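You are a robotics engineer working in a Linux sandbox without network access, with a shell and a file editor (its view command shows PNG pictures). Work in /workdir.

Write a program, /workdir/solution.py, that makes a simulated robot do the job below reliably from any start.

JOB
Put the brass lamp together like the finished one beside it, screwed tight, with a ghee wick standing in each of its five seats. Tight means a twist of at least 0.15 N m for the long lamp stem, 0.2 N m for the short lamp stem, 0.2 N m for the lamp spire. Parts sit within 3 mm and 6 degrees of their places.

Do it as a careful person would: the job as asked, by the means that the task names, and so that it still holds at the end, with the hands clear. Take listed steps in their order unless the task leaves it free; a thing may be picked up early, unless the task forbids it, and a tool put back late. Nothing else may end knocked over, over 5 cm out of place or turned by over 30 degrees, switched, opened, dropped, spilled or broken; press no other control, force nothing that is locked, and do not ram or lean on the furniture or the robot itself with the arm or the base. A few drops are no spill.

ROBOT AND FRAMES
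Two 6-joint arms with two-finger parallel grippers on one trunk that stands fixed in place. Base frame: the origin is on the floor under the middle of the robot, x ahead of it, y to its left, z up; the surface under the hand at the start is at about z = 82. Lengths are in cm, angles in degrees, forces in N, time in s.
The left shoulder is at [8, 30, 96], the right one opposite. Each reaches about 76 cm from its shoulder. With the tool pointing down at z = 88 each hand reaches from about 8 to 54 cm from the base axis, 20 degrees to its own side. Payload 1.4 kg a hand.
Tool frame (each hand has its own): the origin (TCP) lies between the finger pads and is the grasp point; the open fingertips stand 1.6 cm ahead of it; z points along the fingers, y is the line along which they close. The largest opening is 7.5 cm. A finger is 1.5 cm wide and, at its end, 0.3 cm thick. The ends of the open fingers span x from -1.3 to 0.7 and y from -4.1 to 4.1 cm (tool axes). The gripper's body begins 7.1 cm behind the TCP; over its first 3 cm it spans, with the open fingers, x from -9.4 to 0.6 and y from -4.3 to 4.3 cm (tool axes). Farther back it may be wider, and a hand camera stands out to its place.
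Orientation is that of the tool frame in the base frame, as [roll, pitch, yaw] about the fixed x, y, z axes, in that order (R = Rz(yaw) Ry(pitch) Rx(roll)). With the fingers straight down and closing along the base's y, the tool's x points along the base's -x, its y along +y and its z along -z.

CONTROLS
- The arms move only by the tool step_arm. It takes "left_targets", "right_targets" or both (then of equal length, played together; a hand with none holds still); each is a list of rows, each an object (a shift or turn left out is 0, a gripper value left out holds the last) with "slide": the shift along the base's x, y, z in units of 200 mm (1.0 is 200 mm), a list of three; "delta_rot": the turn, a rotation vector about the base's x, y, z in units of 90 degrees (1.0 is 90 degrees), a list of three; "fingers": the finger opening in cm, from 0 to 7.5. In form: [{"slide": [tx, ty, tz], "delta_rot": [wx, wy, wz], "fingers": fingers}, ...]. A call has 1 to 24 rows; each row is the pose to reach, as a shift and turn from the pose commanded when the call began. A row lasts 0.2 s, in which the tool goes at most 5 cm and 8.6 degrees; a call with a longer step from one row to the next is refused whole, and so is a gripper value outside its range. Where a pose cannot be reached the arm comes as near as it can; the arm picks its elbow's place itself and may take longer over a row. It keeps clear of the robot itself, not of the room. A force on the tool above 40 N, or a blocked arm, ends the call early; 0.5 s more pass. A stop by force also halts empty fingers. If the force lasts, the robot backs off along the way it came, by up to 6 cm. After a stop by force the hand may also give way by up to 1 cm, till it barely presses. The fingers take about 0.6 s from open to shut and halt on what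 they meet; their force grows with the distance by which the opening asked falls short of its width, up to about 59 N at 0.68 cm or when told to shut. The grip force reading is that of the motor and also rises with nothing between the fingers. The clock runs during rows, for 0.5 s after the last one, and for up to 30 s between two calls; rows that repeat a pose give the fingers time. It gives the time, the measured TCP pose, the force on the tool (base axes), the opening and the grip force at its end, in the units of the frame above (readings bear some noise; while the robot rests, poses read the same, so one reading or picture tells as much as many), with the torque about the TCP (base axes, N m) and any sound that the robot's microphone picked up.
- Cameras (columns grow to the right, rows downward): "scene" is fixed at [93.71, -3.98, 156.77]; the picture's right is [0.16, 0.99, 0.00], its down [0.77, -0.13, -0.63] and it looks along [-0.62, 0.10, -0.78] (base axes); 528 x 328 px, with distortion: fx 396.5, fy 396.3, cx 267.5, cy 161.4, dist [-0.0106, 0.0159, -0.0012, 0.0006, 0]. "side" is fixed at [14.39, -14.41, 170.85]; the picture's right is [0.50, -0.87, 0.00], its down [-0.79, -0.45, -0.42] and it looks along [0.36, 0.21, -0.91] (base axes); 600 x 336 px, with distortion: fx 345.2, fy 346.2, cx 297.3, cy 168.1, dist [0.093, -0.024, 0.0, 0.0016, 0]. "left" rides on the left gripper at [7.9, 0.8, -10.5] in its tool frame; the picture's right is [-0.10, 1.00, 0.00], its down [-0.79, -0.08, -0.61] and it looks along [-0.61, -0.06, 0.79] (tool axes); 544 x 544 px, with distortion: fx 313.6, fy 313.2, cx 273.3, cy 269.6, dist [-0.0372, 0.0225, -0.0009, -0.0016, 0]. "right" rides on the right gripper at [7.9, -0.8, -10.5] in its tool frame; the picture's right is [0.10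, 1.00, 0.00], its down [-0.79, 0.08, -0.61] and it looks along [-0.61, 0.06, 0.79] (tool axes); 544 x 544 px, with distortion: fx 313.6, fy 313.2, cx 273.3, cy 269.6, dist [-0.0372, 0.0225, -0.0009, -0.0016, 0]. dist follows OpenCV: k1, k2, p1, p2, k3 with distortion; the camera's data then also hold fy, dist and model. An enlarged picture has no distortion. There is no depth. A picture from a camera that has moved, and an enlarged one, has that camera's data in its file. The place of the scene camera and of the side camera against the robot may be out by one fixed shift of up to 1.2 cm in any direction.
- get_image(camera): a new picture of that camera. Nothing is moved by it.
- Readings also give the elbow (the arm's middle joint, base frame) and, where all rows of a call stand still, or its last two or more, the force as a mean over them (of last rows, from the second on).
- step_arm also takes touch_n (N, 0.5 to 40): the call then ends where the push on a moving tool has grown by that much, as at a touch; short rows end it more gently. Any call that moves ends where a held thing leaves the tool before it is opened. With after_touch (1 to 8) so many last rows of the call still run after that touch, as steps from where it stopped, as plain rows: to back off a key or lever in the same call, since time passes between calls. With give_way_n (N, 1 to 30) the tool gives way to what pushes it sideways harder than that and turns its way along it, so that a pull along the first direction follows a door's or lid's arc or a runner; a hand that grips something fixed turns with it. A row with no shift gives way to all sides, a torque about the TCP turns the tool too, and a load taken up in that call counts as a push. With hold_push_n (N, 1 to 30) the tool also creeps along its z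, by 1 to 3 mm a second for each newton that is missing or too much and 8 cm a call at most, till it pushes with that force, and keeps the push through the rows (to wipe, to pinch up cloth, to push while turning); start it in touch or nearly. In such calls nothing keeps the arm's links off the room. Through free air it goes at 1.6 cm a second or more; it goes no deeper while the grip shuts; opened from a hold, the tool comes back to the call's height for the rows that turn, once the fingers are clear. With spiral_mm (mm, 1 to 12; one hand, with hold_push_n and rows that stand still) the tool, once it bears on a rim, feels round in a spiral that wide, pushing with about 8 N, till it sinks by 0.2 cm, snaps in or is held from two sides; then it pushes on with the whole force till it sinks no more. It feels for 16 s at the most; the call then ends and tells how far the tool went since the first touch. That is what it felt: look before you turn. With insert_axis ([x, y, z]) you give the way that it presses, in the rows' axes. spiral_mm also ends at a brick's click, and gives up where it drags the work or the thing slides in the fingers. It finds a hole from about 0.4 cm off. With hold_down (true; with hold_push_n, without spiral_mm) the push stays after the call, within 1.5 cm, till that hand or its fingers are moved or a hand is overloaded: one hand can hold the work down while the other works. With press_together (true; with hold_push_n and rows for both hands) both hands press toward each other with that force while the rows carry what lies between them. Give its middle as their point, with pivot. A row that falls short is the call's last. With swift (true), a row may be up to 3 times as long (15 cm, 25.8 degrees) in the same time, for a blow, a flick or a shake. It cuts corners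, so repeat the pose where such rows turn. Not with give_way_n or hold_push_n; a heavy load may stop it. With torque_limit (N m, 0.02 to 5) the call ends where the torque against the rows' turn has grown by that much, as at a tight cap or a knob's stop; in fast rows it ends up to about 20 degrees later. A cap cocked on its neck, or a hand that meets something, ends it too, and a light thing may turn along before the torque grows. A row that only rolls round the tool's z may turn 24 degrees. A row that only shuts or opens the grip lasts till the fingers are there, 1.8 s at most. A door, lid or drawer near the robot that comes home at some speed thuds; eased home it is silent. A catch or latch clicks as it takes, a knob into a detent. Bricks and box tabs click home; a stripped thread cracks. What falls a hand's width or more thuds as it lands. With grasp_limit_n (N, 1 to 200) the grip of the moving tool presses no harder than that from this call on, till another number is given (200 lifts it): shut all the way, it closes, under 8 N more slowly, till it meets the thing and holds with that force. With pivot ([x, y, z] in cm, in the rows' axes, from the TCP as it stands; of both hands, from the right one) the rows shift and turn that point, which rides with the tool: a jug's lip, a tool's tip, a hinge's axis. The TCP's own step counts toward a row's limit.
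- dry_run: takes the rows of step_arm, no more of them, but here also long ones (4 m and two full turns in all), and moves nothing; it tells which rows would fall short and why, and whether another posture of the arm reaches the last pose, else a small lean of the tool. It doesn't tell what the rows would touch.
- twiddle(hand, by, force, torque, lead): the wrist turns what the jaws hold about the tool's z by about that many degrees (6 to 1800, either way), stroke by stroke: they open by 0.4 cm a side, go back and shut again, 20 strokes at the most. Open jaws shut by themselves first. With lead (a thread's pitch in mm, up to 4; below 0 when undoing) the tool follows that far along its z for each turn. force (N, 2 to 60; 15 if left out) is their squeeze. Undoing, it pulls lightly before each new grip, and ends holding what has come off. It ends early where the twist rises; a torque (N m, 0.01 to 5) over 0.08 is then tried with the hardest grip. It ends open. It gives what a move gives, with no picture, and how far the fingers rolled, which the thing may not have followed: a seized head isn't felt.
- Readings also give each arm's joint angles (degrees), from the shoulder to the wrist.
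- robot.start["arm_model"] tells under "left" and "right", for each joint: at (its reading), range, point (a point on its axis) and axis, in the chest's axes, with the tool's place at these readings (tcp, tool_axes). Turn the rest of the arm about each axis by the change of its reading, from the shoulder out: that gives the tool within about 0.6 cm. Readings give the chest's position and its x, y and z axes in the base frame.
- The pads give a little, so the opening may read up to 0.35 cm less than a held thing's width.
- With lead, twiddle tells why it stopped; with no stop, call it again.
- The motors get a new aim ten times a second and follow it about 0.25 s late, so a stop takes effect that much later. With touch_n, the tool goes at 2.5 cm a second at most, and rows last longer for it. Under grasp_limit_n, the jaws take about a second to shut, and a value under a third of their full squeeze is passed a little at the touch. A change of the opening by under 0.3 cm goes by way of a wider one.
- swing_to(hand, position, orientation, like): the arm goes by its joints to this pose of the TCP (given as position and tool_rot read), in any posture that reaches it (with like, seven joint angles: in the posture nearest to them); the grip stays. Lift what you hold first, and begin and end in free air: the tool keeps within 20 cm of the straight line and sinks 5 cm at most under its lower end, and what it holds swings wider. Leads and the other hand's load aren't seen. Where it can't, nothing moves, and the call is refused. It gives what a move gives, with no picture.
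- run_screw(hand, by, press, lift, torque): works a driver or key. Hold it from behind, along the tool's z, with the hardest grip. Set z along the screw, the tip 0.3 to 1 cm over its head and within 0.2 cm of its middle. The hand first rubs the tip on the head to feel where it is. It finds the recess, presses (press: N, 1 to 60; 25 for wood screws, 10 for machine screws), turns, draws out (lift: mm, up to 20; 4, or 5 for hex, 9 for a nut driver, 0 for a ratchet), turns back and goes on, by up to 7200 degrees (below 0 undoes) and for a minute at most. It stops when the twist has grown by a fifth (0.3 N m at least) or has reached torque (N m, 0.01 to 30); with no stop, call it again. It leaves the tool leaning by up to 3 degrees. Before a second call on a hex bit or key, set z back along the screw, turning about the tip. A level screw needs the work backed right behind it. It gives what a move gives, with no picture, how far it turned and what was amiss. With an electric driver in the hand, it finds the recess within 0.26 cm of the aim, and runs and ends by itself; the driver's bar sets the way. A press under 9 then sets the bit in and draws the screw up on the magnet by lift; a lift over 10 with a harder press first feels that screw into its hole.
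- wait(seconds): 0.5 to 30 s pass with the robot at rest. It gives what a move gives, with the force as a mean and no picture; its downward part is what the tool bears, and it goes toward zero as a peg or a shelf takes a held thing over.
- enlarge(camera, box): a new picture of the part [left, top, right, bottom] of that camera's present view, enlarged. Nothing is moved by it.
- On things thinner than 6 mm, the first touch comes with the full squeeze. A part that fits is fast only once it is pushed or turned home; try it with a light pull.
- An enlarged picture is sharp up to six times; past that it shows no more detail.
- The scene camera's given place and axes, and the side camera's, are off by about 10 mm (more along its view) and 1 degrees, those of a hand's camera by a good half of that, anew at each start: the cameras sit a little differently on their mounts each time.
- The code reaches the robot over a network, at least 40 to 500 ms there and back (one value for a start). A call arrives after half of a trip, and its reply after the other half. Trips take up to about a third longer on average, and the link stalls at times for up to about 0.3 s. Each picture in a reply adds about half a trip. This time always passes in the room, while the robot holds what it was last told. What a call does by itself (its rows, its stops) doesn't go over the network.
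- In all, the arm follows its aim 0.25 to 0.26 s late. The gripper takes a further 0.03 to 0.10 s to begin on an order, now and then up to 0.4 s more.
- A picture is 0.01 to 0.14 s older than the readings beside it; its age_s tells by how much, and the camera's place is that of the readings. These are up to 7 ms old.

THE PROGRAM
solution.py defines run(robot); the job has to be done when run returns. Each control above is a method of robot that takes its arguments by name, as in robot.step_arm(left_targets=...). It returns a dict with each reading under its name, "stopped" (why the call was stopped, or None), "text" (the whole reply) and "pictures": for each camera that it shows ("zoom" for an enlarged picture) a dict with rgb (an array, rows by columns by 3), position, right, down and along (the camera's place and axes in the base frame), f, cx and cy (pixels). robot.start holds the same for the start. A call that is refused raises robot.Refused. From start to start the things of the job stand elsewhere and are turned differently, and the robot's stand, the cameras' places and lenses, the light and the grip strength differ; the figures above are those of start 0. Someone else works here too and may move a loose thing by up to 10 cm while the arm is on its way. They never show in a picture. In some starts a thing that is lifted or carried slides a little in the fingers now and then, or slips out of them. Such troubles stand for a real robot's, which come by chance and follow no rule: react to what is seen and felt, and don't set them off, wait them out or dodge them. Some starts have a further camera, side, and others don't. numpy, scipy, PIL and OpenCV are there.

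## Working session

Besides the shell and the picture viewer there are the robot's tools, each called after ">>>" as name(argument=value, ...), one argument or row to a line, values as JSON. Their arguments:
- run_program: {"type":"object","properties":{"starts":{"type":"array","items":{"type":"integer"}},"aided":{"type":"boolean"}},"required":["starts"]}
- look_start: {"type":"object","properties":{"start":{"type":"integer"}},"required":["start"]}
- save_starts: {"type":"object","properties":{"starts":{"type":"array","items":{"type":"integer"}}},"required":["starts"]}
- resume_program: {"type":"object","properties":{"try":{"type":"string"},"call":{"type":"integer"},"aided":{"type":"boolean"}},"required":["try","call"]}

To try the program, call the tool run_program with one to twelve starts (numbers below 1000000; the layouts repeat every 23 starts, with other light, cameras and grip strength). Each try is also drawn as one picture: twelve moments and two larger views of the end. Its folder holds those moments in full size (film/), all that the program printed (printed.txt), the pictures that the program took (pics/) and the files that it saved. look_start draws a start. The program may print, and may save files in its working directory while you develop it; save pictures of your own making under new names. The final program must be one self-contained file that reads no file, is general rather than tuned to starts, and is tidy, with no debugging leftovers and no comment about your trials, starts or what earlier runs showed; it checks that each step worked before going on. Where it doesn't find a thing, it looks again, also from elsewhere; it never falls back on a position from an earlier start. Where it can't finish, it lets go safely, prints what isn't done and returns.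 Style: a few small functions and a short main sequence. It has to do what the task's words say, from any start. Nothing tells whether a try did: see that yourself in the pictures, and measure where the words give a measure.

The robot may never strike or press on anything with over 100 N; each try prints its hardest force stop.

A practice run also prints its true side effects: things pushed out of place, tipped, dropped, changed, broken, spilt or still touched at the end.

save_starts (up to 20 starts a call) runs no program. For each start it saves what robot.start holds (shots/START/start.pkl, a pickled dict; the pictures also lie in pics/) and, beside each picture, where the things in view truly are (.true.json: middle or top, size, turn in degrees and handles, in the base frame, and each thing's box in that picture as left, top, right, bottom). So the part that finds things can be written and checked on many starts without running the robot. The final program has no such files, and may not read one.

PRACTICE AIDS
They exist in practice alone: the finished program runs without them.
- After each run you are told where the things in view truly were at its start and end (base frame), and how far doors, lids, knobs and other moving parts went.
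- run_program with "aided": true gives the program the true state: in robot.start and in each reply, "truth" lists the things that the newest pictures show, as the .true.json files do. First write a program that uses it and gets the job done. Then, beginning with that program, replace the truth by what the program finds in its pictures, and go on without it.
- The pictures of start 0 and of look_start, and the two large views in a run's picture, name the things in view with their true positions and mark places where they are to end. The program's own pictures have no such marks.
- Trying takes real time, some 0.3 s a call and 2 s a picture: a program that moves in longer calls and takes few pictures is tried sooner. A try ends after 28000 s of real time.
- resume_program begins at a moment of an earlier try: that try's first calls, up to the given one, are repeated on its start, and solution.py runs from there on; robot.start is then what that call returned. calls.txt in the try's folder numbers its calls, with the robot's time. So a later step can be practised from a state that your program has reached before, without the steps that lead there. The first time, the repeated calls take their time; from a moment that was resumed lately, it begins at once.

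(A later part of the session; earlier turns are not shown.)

View /workdir/pics/m42.png

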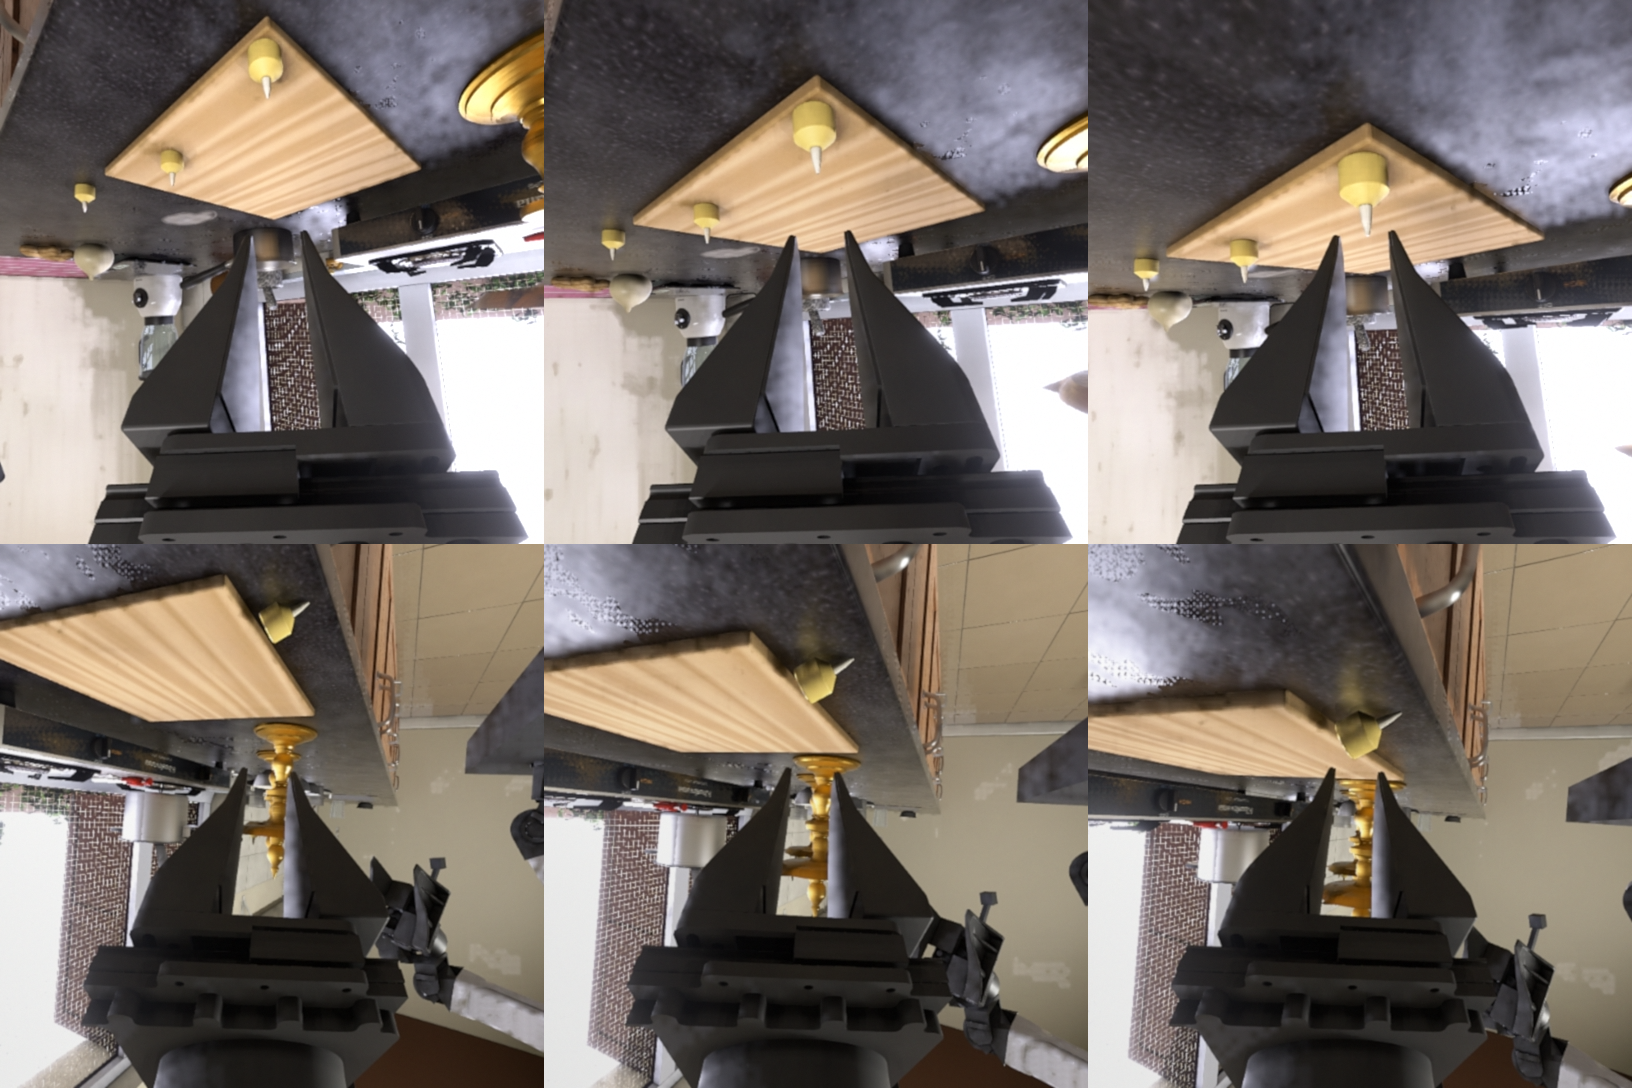

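>>> run_program(
  starts=[222,223,224,225,226,227],
)

```text
start 222: the program ran to its end; ended at 2342 s after 1173 calls; force stops 0; side effects: none; picture: runs/038_start222/film.png
truly, at the start (base frame, cm): lamp foot middle [57.4, 21.3, 84.2], turned -131.0 degrees; lamp collar middle [52.5, -14.0, 83.6], turned -90.0 degrees; oil dish middle [54.5, 0.5, 84.2], turned -75.0 degrees; ghee wick middle [36.2, 8.9, 83.6], turned -176.0 degrees; ghee wick middle [40.0, -1.0, 84.5], turned -90.0 degrees; ghee wick middle [40.0, -6.0, 84.5], turned -90.0 degrees; ghee wick middle [38.1, -10.1, 84.5], turned -141.0 degrees; ghee wick middle [43.9, -23.2, 83.6], turned -108.0 degrees; long lamp stem middle [61.5, -14.8, 87.7], turned -90.0 degrees; short lamp stem middle [45.3, 19.7, 86.3], turned -86.0 degrees; lamp spire middle [34.5, 1.7, 85.5], turned 53.0 degrees; finished brass lamp middle [48.9, 42.0, 95.1], turned -88.0 degrees; onion middle [53.0, -53.0, 85.9], turned -90.0 degrees; lamp board middle [51.5, -6.0, 82.4], turned -90.0 degrees; ginger root middle [46.0, -59.0, 83.4], turned -10.0 degrees; garlic bulb middle [56.0, -60.0, 84.6], turned -50.0 degrees
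truly, at the end (base frame, cm): lamp foot middle [56.2, 22.2, 84.2], turned -61.0 degrees; lamp collar middle [56.2, 22.3, 93.0], turned -141.0 degrees; oil dish middle [56.6, 22.8, 99.8], turned 153.0 degrees; ghee wick middle [60.8, 21.5, 100.8], turned 104.0 degrees; ghee wick middle [52.9, 25.5, 100.8], turned -81.0 degrees; ghee wick middle [58.4, 26.4, 100.8], turned -92.0 degrees; ghee wick middle [52.1, 20.2, 100.8], turned -57.0 degrees; ghee wick middle [57.0, 17.6, 100.8], turned -49.0 degrees; long lamp stem middle [56.2, 22.2, 90.1], turned -89.0 degrees; short lamp stem middle [56.2, 22.2, 98.0], turned 170.0 degrees; lamp spire middle [56.2, 22.2, 104.6], turned -74.0 degrees; finished brass lamp middle [48.9, 42.0, 95.1], turned -88.0 degrees; lamp board middle [51.5, -6.0, 82.4], turned -90.0 degrees; onion middle [53.0, -53.0, 85.9], turned -90.0 degrees; ginger root middle [46.0, -59.0, 83.4], turned -10.0 degrees
truly, parts that move: right burner knob turns from 0 (shut) to 180 (open) degrees: 0 at the start, 0 to 0 on the way, 0 at the end; right store cupboard door turns from 0 (shut) to 108 (open) degrees: 0 at the start, 0 to 0 on the way, 0 at the end; lighter button slides from 0 (shut) to 14 (open) mm: -0 at the start, -0 to -0 on the way, -0 at the end; left burner knob turns from 0 (shut) to 180 (open) degrees: 0 at the start, 0 to 0 on the way, 0 at the end; left store cupboard door turns from 0 (shut) to 108 (open) degrees: 0 at the start, 0 to 0 on the way, 0 at the end
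Trouble: the left arm did not get there: stopped in row 17 (left hand): the held thing left the tool; the commanded pose is now the measured one
The long stem is tight, at a twist of 0.39 N m.
The short stem is tight, at a twist of 0.39 N m.
The spire is tight, at a twist of 0.49 N m.
The lamp is put together and its wicks are set.

start 223: the program ran to its end; ended at 2007 s after 966 calls; force stops 0; side effects: none; picture: runs/038_start223/film.png
truly, at the start (base frame, cm): lamp foot middle [52.5, 26.8, 84.2], turned 102.0 degrees; lamp collar middle [51.3, -6.7, 83.6], turned -91.0 degrees; oil dish middle [56.4, 8.0, 84.2], turned -2.0 degrees; ghee wick middle [37.5, 7.5, 84.5], turned -18.0 degrees; ghee wick middle [35.2, 0.8, 83.6], turned -180.0 degrees; ghee wick middle [39.0, 1.6, 84.5], turned -91.0 degrees; ghee wick middle [40.3, -2.5, 84.5], turned -31.0 degrees; ghee wick middle [50.6, -12.8, 83.9], turned -16.0 degrees; long lamp stem middle [62.4, -4.1, 87.7], turned -173.0 degrees; short lamp stem middle [41.6, 30.2, 86.3], turned -175.0 degrees; lamp spire middle [36.4, 17.9, 85.5], turned 8.0 degrees; onion middle [53.0, -48.0, 85.9], turned -90.0 degrees; finished brass lamp middle [53.3, 47.2, 95.1], turned -62.0 degrees; garlic bulb middle [56.0, -55.0, 84.6], turned -50.0 degrees; lamp board middle [50.5, 1.3, 82.4], turned -91.0 degrees; milk pan middle [75.0, -29.0, 86.9], turned -110.0 degrees
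truly, at the end (base frame, cm): lamp foot middle [52.9, 26.7, 84.2], turned 172.0 degrees; lamp collar middle [53.0, 26.7, 93.0], turned -65.0 degrees; oil dish middle [53.1, 27.4, 99.8], turned 167.0 degrees; ghee wick middle [57.6, 27.0, 100.8], turned -124.0 degrees; ghee wick middle [49.6, 23.8, 100.8], turned -116.0 degrees; ghee wick middle [49.1, 29.1, 100.8], turned -97.0 degrees; ghee wick middle [54.1, 31.2, 100.8], turned -6.0 degrees; ghee wick middle [54.9, 22.5, 100.8], turned 37.0 degrees; long lamp stem middle [52.9, 26.7, 90.1], turned -50.0 degrees; short lamp stem middle [52.9, 26.7, 98.0], turned 142.0 degrees; lamp spire middle [52.9, 26.7, 104.6], turned 149.0 degrees; finished brass lamp middle [53.3, 47.2, 95.1], turned -62.0 degrees; lamp board middle [50.5, 1.3, 82.4], turned -91.0 degrees
truly, parts that move: right burner knob turns from 0 (shut) to 180 (open) degrees: 0 at the start, 0 to 0 on the way, 0 at the end; right store cupboard door turns from 0 (shut) to 108 (open) degrees: 0 at the start, 0 to 0 on the way, 0 at the end; left burner knob turns from 0 (shut) to 180 (open) degrees: 0 at the start, 0 to 0 on the way, 0 at the end; lighter button slides from 0 (shut) to 14 (open) mm: -0 at the start, -0 to -0 on the way, -0 at the end; left store cupboard door turns from 0 (shut) to 108 (open) degrees: 0 at the start, 0 to 0 on the way, 0 at the end
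The long stem is tight, at a twist of 0.45 N m.
The short stem is tight, at a twist of 0.44 N m.
The spire is tight, at a twist of 0.46 N m.
Trouble: the wick is not where it was expected
Trouble: the right arm did not get there: stopped in row 7 (right hand): the held thing left the tool; the commanded pose is now the measured one
The lamp is put together and its wicks are set.

start 224: the program ran to its end; ended at 1828 s after 940 calls; force stops 0; side effects: none; picture: runs/038_start224/film.png
truly, at the start (base frame, cm): lamp foot middle [51.0, 21.4, 84.2], turned -34.0 degrees; lamp collar middle [52.5, -19.0, 83.6], turned -90.0 degrees; oil dish middle [59.6, -4.4, 84.2], turned -155.0 degrees; ghee wick middle [37.8, -3.3, 84.5], turned -17.0 degrees; ghee wick middle [35.3, -6.9, 83.1], turned -77.0 degrees; ghee wick middle [40.0, -11.0, 84.5], turned -90.0 degrees; ghee wick middle [40.0, -16.0, 84.5], turned -90.0 degrees; ghee wick middle [38.4, -29.0, 83.6], turned -15.0 degrees; long lamp stem middle [46.1, -23.0, 87.7], turned 82.0 degrees; short lamp stem middle [34.9, -16.5, 86.3], turned -39.0 degrees; lamp spire middle [45.7, 5.4, 85.5], turned 149.0 degrees; finished brass lamp middle [51.2, 41.2, 95.1], turned -70.0 degrees; lamp board middle [51.5, -11.0, 82.4], turned -90.0 degrees; onion middle [53.0, -58.0, 85.9], turned -90.0 degrees; ginger root middle [46.0, -64.0, 83.4], turned -10.0 degrees; left burner knob middle [76.6, 32.0, 87.3], turned to 0.0 degrees (shut 0.0, open 180.0)
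truly, at the end (base frame, cm): lamp foot middle [51.4, 20.9, 84.2], turned 8.0 degrees; lamp collar middle [51.4, 20.8, 93.0], turned -157.0 degrees; oil dish middle [51.5, 20.2, 99.8], turned 9.0 degrees; ghee wick middle [48.2, 24.1, 100.8], turned 7.0 degrees; ghee wick middle [47.3, 18.8, 100.8], turned 78.0 degrees; ghee wick middle [55.9, 20.0, 100.8], turned -125.0 degrees; ghee wick middle [53.6, 25.0, 100.8], turned -48.0 degrees; ghee wick middle [52.2, 16.3, 100.8], turned 77.0 degrees; long lamp stem middle [51.4, 20.9, 90.1], turned -161.0 degrees; short lamp stem middle [51.4, 20.9, 98.0], turned -160.0 degrees; lamp spire middle [51.4, 20.9, 104.6], turned -106.0 degrees; finished brass lamp middle [51.2, 41.2, 95.1], turned -70.0 degrees; lamp board middle [51.5, -11.0, 82.4], turned -90.0 degrees; onion middle [53.0, -58.0, 85.9], turned -90.0 degrees
truly, parts that move: left burner knob turns from 0 (shut) to 180 (open) degrees: 0 at the start, 0 to 0 on the way, 0 at the end; right burner knob turns from 0 (shut) to 180 (open) degrees: 0 at the start, 0 to 0 on the way, 0 at the end; left store cupboard door turns from 0 (shut) to 108 (open) degrees: 0 at the start, 0 to 0 on the way, 0 at the end; lighter button slides from 0 (shut) to 14 (open) mm: -0 at the start, -0 to -0 on the way, -0 at the end; right store cupboard door turns from 0 (shut) to 108 (open) degrees: 0 at the start, 0 to 0 on the way, 0 at the end
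The long stem is tight, at a twist of 0.36 N m.
The short stem is tight, at a twist of 0.48 N m.
The spire is tight, at a twist of 0.56 N m.
The lamp is put together and its wicks are set.

start 225: the program ran to its end; ended at 2529 s after 1026 calls; force stops 0; side effects: none; picture: runs/038_start225/film.png
truly, at the start (base frame, cm): lamp foot middle [54.4, 22.2, 84.2], turned 95.0 degrees; lamp collar middle [48.6, -12.9, 83.6], turned -94.0 degrees; oil dish middle [52.8, -1.4, 84.2], turned -74.0 degrees; ghee wick middle [32.3, 6.6, 83.6], turned 122.0 degrees; ghee wick middle [30.3, -3.7, 83.6], turned 21.0 degrees; ghee wick middle [36.7, -4.1, 84.5], turned -94.0 degrees; ghee wick middle [29.3, -8.3, 83.6], turned 53.0 degrees; ghee wick middle [40.8, -23.1, 83.6], turned -34.0 degrees; long lamp stem middle [54.4, -17.6, 87.7], turned -177.0 degrees; short lamp stem middle [32.9, 22.7, 86.3], turned 165.0 degrees; lamp spire middle [41.0, -14.0, 86.4], turned -158.0 degrees; finished brass lamp middle [54.1, 40.4, 95.1], turned -76.0 degrees; onion middle [48.0, -53.0, 85.9], turned -90.0 degrees; lamp board middle [48.2, -4.9, 82.4], turned -94.0 degrees; ginger root middle [41.0, -59.0, 83.4], turned -10.0 degrees; milk pan middle [70.0, -34.0, 86.9], turned -110.0 degrees
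truly, at the end (base frame, cm): lamp foot middle [53.8, 19.8, 84.2], turned -153.0 degrees; lamp collar middle [53.8, 19.9, 93.0], turned -130.0 degrees; oil dish middle [54.2, 20.4, 99.8], turned 156.0 degrees; ghee wick middle [58.4, 19.2, 100.8], turned -9.0 degrees; ghee wick middle [50.5, 22.9, 100.8], turned 28.0 degrees; ghee wick middle [49.9, 17.5, 100.8], turned -27.0 degrees; ghee wick middle [55.9, 24.0, 100.8], turned 116.0 degrees; ghee wick middle [54.9, 15.3, 100.8], turned 71.0 degrees; long lamp stem middle [53.8, 19.8, 90.1], turned 3.0 degrees; short lamp stem middle [53.8, 19.8, 98.0], turned 74.0 degrees; lamp spire middle [53.8, 19.8, 104.6], turned 103.0 degrees; finished brass lamp middle [54.1, 40.4, 95.1], turned -76.0 degrees; lamp board middle [48.2, -4.9, 82.4], turned -94.0 degrees; onion middle [48.0, -53.0, 85.9], turned -90.0 degrees; ginger root middle [41.0, -59.0, 83.4], turned -10.0 degrees
truly, parts that move: right burner knob turns from 0 (shut) to 180 (open) degrees: 0 at the start, 0 to 0 on the way, 0 at the end; lighter button slides from 0 (shut) to 14 (open) mm: -0 at the start, -0 to -0 on the way, -0 at the end; left store cupboard door turns from 0 (shut) to 108 (open) degrees: 0 at the start, 0 to 0 on the way, 0 at the end; left burner knob turns from 0 (shut) to 180 (open) degrees: 0 at the start, 0 to 0 on the way, 0 at the end; right store cupboard door turns from 0 (shut) to 108 (open) degrees: 0 at the start, 0 to 0 on the way, 0 at the end
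The long stem is tight, at a twist of 0.47 N m.
The short stem is tight, at a twist of 0.37 N m.
The spire is tight, at a twist of 0.48 N m.
Trouble: the wick has moved
The lamp is put together and its wicks are set.

start 226: the program ran to its end; ended at 1894 s after 909 calls; force stops 0; side effects: none; picture: runs/038_start226/film.png
truly, at the start (base frame, cm): lamp foot middle [47.4, 36.9, 84.2], turned 46.0 degrees; lamp collar middle [53.4, 3.1, 83.6], turned -93.0 degrees; oil dish middle [57.4, 14.7, 84.2], turned -73.0 degrees; ghee wick middle [35.2, 27.0, 83.6], turned 165.0 degrees; ghee wick middle [39.8, 22.0, 84.5], turned 6.0 degrees; ghee wick middle [33.8, 8.2, 83.6], turned 31.0 degrees; ghee wick middle [35.9, 2.7, 83.6], turned 2.0 degrees; ghee wick middle [41.2, -7.3, 83.6], turned -164.0 degrees; long lamp stem middle [62.4, 1.8, 87.7], turned -93.0 degrees; short lamp stem middle [43.0, 8.1, 87.2], turned 14.0 degrees; lamp spire middle [47.8, 19.5, 86.4], turned -93.0 degrees; onion middle [53.0, -38.0, 85.9], turned -90.0 degrees; ginger root middle [46.0, -44.0, 83.4], turned -10.0 degrees; garlic bulb middle [56.0, -45.0, 84.6], turned -50.0 degrees; lamp board middle [52.9, 11.2, 82.4], turned -93.0 degrees; finished brass lamp middle [56.1, 55.9, 95.1], turned -89.0 degrees
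truly, at the end (base frame, cm): lamp foot middle [48.3, 37.6, 84.2], turned 64.0 degrees; lamp collar middle [48.3, 37.5, 93.0], turned 97.0 degrees; oil dish middle [48.7, 37.0, 99.8], turned 38.0 degrees; ghee wick middle [52.6, 39.0, 100.8], turned 83.0 degrees; ghee wick middle [48.2, 42.3, 100.8], turned 30.0 degrees; ghee wick middle [45.7, 33.9, 100.8], turned 110.0 degrees; ghee wick middle [51.2, 34.0, 100.8], turned 86.0 degrees; ghee wick middle [44.0, 38.9, 100.8], turned -129.0 degrees; long lamp stem middle [48.3, 37.6, 90.1], turned -39.0 degrees; short lamp stem middle [48.3, 37.6, 98.0], turned -132.0 degrees; lamp spire middle [48.3, 37.6, 104.6], turned 10.0 degrees; ginger root middle [46.0, -44.0, 83.4], turned -10.0 degrees; onion middle [53.0, -38.0, 85.9], turned -90.0 degrees; lamp board middle [52.9, 11.2, 82.4], turned -93.0 degrees; garlic bulb middle [56.0, -45.0, 84.6], turned -50.0 degrees; finished brass lamp middle [56.1, 55.9, 95.1], turned -89.0 degrees
truly, parts that move: top right drawer unit drawer slides from 0 (shut) to 475 (open) mm: 0 at the start, 0 to 0 on the way, 0 at the end; right burner knob turns from 0 (shut) to 180 (open) degrees: 0 at the start, 0 to 0 on the way, 0 at the end; left burner knob turns from 0 (shut) to 180 (open) degrees: 0 at the start, 0 to 0 on the way, 0 at the end; lighter button slides from 0 (shut) to 14 (open) mm: -0 at the start, -0 to -0 on the way, -0 at the end; left store cupboard door turns from 0 (shut) to 108 (open) degrees: 0 at the start, 0 to 0 on the way, 0 at the end; right store cupboard door turns from 0 (shut) to 108 (open) degrees: 0 at the start, 0 to 0 on the way, 0 at the end
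The long stem is tight, at a twist of 0.42 N m.
The short stem is tight, at a twist of 0.41 N m.
The spire is tight, at a twist of 0.50 N m.
Trouble: the wick has moved
The lamp is put together and its wicks are set.

start 227: the program ran to its end; ended at 1672 s after 814 calls; force stops 0; side effects: none; picture: runs/038_start227/film.png
truly, at the start (base frame, cm): lamp foot middle [53.3, 29.6, 84.2], turned 20.0 degrees; lamp collar middle [47.5, -4.0, 83.6], turned -90.0 degrees; oil dish middle [50.9, 7.8, 84.2], turned -70.0 degrees; ghee wick middle [36.1, 22.9, 83.6], turned 84.0 degrees; ghee wick middle [36.8, 15.7, 84.5], turned 116.0 degrees; ghee wick middle [29.8, 1.9, 83.6], turned 87.0 degrees; ghee wick middle [35.4, 0.3, 84.5], turned -93.0 degrees; ghee wick middle [37.5, -12.5, 83.6], turned 50.0 degrees; long lamp stem middle [37.4, -6.8, 87.7], turned -149.0 degrees; short lamp stem middle [30.1, 17.2, 86.3], turned 50.0 degrees; lamp spire middle [39.1, 34.3, 85.5], turned 92.0 degrees; onion middle [48.0, -43.0, 85.9], turned -90.0 degrees; ginger root middle [41.0, -49.0, 83.4], turned -10.0 degrees; garlic bulb middle [51.0, -50.0, 84.6], turned -50.0 degrees; lamp board middle [46.5, 4.0, 82.4], turned -90.0 degrees; finished brass lamp middle [48.7, 55.6, 95.1], turned -84.0 degrees
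truly, at the end (base frame, cm): lamp foot middle [53.3, 30.3, 84.2], turned 69.0 degrees; lamp collar middle [53.4, 30.2, 93.0], turned -151.0 degrees; oil dish middle [54.1, 30.4, 99.8], turned 95.0 degrees; ghee wick middle [58.0, 30.6, 100.8], turned 21.0 degrees; ghee wick middle [49.6, 32.7, 100.8], turned 110.0 degrees; ghee wick middle [49.8, 27.3, 100.8], turned 170.0 degrees; ghee wick middle [55.3, 26.1, 100.8], turned -26.0 degrees; ghee wick middle [54.5, 34.8, 100.8], turned 72.0 degrees; long lamp stem middle [53.3, 30.3, 90.1], turned -55.0 degrees; short lamp stem middle [53.3, 30.3, 98.0], turned -90.0 degrees; lamp spire middle [53.3, 30.3, 104.6], turned -172.0 degrees; onion middle [48.0, -43.0, 85.9], turned -90.0 degrees; ginger root middle [41.0, -49.0, 83.4], turned -10.0 degrees; lamp board middle [46.5, 4.0, 82.4], turned -90.0 degrees; garlic bulb middle [51.0, -50.0, 84.6], turned -50.0 degrees; finished brass lamp middle [48.7, 55.6, 95.1], turned -84.0 degrees
truly, parts that move: right burner knob turns from 0 (shut) to 180 (open) degrees: 0 at the start, 0 to 0 on the way, 0 at the end; lighter button slides from 0 (shut) to 14 (open) mm: -0 at the start, -0 to -0 on the way, -0 at the end; left burner knob turns from 0 (shut) to 180 (open) degrees: 0 at the start, 0 to 0 on the way, 0 at the end; left store cupboard door turns from 0 (shut) to 108 (open) degrees: 0 at the start, 0 to 0 on the way, 0 at the end
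The long stem is tight, at a twist of 0.37 N m.
The short stem is tight, at a twist of 0.42 N m.
The spire is tight, at a twist of 0.58 N m.
The lamp is put together and its wicks are set.
```

```bash
cd /workdir; cmp solution.py dev/final4.py && cmp solution.py runs/038_start227/solution.py && cmp solution.py runs/037_start216/solution.py && echo "solution.py is the tried version"; python3 - <<'EOF'
import numpy as np
# foot xy, collar xy, dish box middle xy, dish yaw, wicks
D={216:([54.7,23.5],[54.7,23.6],[54.1,24.1],-131,[59.3,23.0,50.8,21.3,56.5,27.8,51.1,26.7,55.7,19.1]),
217:([55.3,20.1],[55.3,20.0],[54.7,20.5],-132,[56.3,15.5,57.3,24.2,59.8,19.5,52.0,23.1,51.4,17.7]),
218:([53.9,13.3],[53.9,13.3],[54.3,13.8],148,[56.3,17.1,51.0,16.8,49.6,11.5,58.4,12.1,54.3,8.7]),
219:([47.3,23.3],[47.3,23.3],[48.0,23.3],92,[43.9,20.4,43.6,25.8,48.7,27.6,49.0,18.9,51.9,23.3]),
220:([47.1,28.7],[47.0,28.7],[47.7,28.6],92,[51.7,28.6,43.3,31.2,48.4,33.0,43.4,25.8,48.6,24.3]),
221:([47.2,16.6],[47.2,16.6],[47.6,17.1],147,[47.5,12.0,49.8,20.4,44.4,20.2,51.6,15.4,43.1,14.9]),
222:([56.2,22.2],[56.2,22.3],[56.6,22.8],153,[60.8,21.5,52.9,25.5,58.4,26.4,52.1,20.2,57.0,17.6]),
223:([52.9,26.7],[53.0,26.7],[53.1,27.4],167,[57.6,27.0,49.6,23.8,49.1,29.1,54.1,31.2,54.9,22.5]),
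224:([51.4,20.9],[51.4,20.8],[51.5,20.2],9,[48.2,24.1,47.3,18.8,55.9,20.0,53.6,25.0,52.2,16.3]),
225:([53.8,19.8],[53.8,19.9],[54.2,20.4],156,[58.4,19.2,50.5,22.9,49.9,17.5,55.9,24.0,54.9,15.3]),
226:([48.3,37.6],[48.3,37.5],[48.7,37.0],38,[52.6,39.0,48.2,42.3,45.7,33.9,51.2,34.0,44.0,38.9]),
227:([53.3,30.3],[53.4,30.2],[54.1,30.4],95,[58.0,30.6,49.6,32.7,49.8,27.3,55.3,26.1,54.5,34.8])}
for s,(f,c,d,y,w) in D.items():
    f,c,d=(complex(*p) for p in (f,c,d)); w=np.array(w[::2])+1j*np.array(w[1::2]); r=np.exp(1j*np.radians(y))
    seats=f+4.62*r*-1j*np.exp(1j*np.radians(np.arange(0,360,72))); e=abs(w[:,None]-seats)
    print(s,'collar %.1f dish %.1f worst wick %.1f mm, seats filled %d'%(10*abs(c-f),10*abs(d+.7j*r-f),10*e.min(1).max(),len(set(e.argmin(1)))))
EOF
head -14 solution.py; grep -n "#" solution.py | cut -c1-150
```

```text
solution.py is the tried version
216 collar 1.0 dish 1.6 worst wick 2.0 mm, seats filled 5
217 collar 1.0 dish 1.1 worst wick 1.7 mm, seats filled 5
218 collar 0.0 dish 1.0 worst wick 1.3 mm, seats filled 5
219 collar 0.0 dish 0.2 worst wick 2.5 mm, seats filled 5
220 collar 1.0 dish 1.6 worst wick 2.6 mm, seats filled 5
221 collar 0.0 dish 0.9 worst wick 2.2 mm, seats filled 5
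222 collar 1.0 dish 0.9 worst wick 1.3 mm, seats filled 5
223 collar 1.0 dish 0.5 worst wick 2.3 mm, seats filled 5
224 collar 1.0 dish 0.1 worst wick 1.9 mm, seats filled 5
225 collar 1.0 dish 1.2 worst wick 2.2 mm, seats filled 5
226 collar 1.0 dish 0.6 worst wick 1.8 mm, seats filled 5
227 collar 1.4 dish 1.1 worst wick 2.6 mm, seats filled 5
"""Puts the brass lamp together, screws it tight and stands a wick in each of its five seats.

The things are found by fitting their outlines to the cameras' pictures. Each step is checked by sight or by feel;
after one that fails, the robot frees its hands, looks for everything again and goes on from there.
"""
import collections
import copy
import functools
import itertools

import cv2
import numpy as np
from scipy.optimize import least_squares
from scipy.spatial import ConvexHull, cKDTree
24:# ---------------------------------------------------------------- geometry (cm, degrees)
272:# ---------------------------------------------------------------- the parts
303:# Height of each part's underside in the lamp, from the bottom up.
308:# Where a part is gripped: above its underside and ahead of the TCP; its width there; its weight and the
309:# squeeze (N); and by how much the open fingers are wider. A standing wick is taken by its tip.
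316:# The tilts at which a part can come to rest.
332:# ---------------------------------------------------------------- fitting shapes to pictures
334:SEEN = 0.3  # share of its outline that a thing must show
530:# ---------------------------------------------------------------- the arms
535:STIFFNESS = np.radians([80, 80, 80, 11, 11, 11])  # N m a degree
536:FRICTION_LAG = np.array([0.2, 0.08, 0.6, 0.4, 0.5, 0.35])  # degrees, without load
538:MOST_LEAD = 8.5  # degrees; a joint that falls much shorter of its aim counts as blocked
543:# Cross-sections of a finger: z, least x, thickness.
548:# Points on the trunk's beam and round the arm's own base, from the left shoulder.
715:# ---------------------------------------------------------------- the scene: looking and moving in it
926:# ---------------------------------------------------------------- finding things
928:# What is looked for, in this order; how much of its outline it must show; whether it may rest askew; and whether
929:# on other things.
1232:# ---------------------------------------------------------------- choosing grips and places
1234:# A way to hold a thing: how freely (not at all below 0), the tool's heading and lean, and its lean against the thing.
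1477:# ---------------------------------------------------------------- handling the parts
1481:TIGHT = {"long stem": 0.15, "short stem": 0.2, "spire": 0.2}  # N m
1482:IDLE_TWIST = 0.13  # N m that the joints' friction adds to the reading
1483:PUSH = 12.5  # N down on the lamp, so that the friction under its foot bears that twist
1755:# ---------------------------------------------------------------- the job
```

View /workdir/runs/038_start222/film.png

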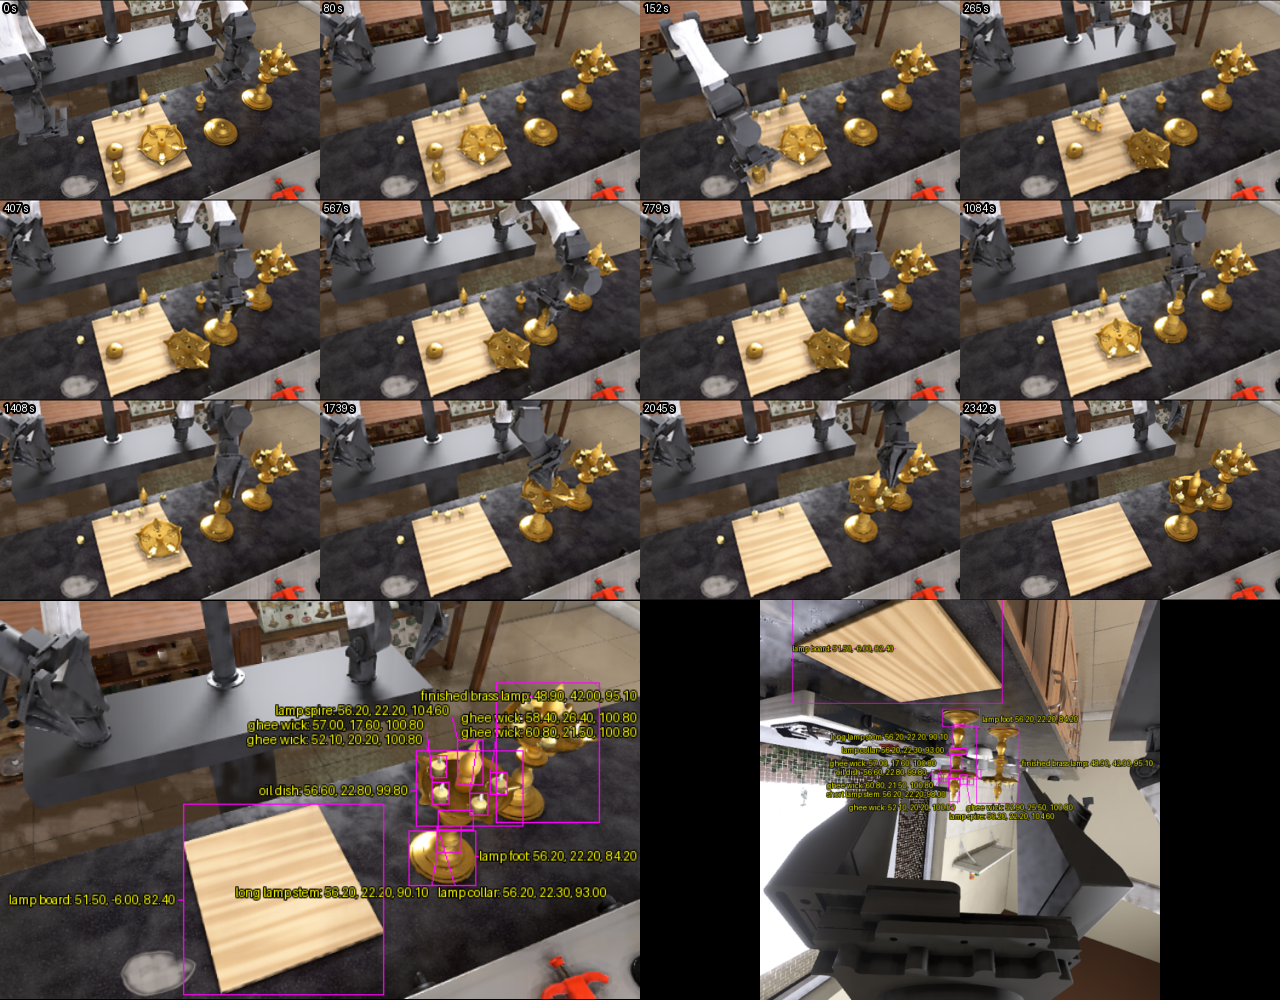

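View /workdir/runs/038_start223/film.png

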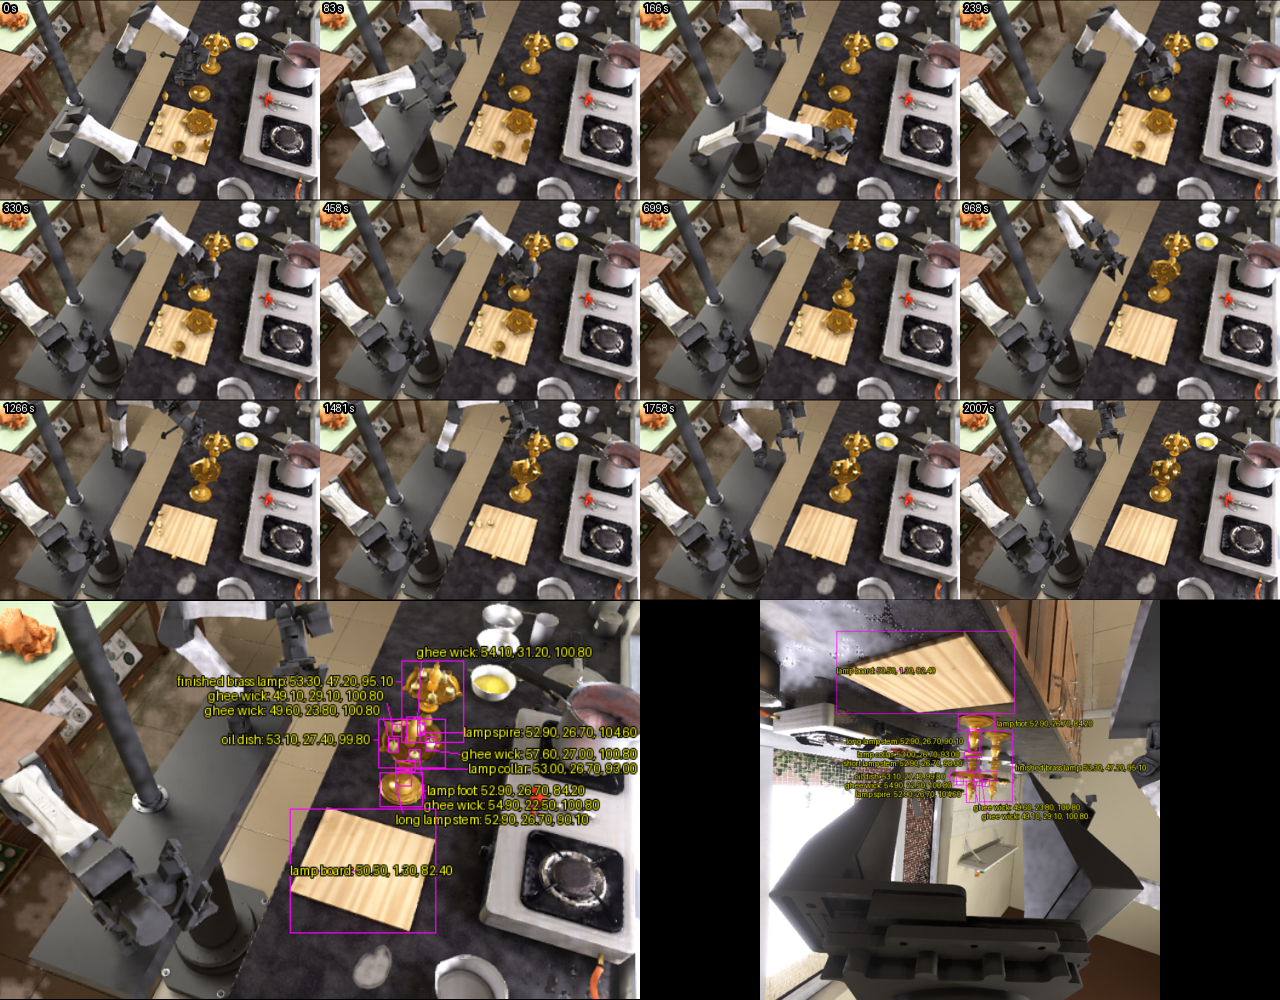

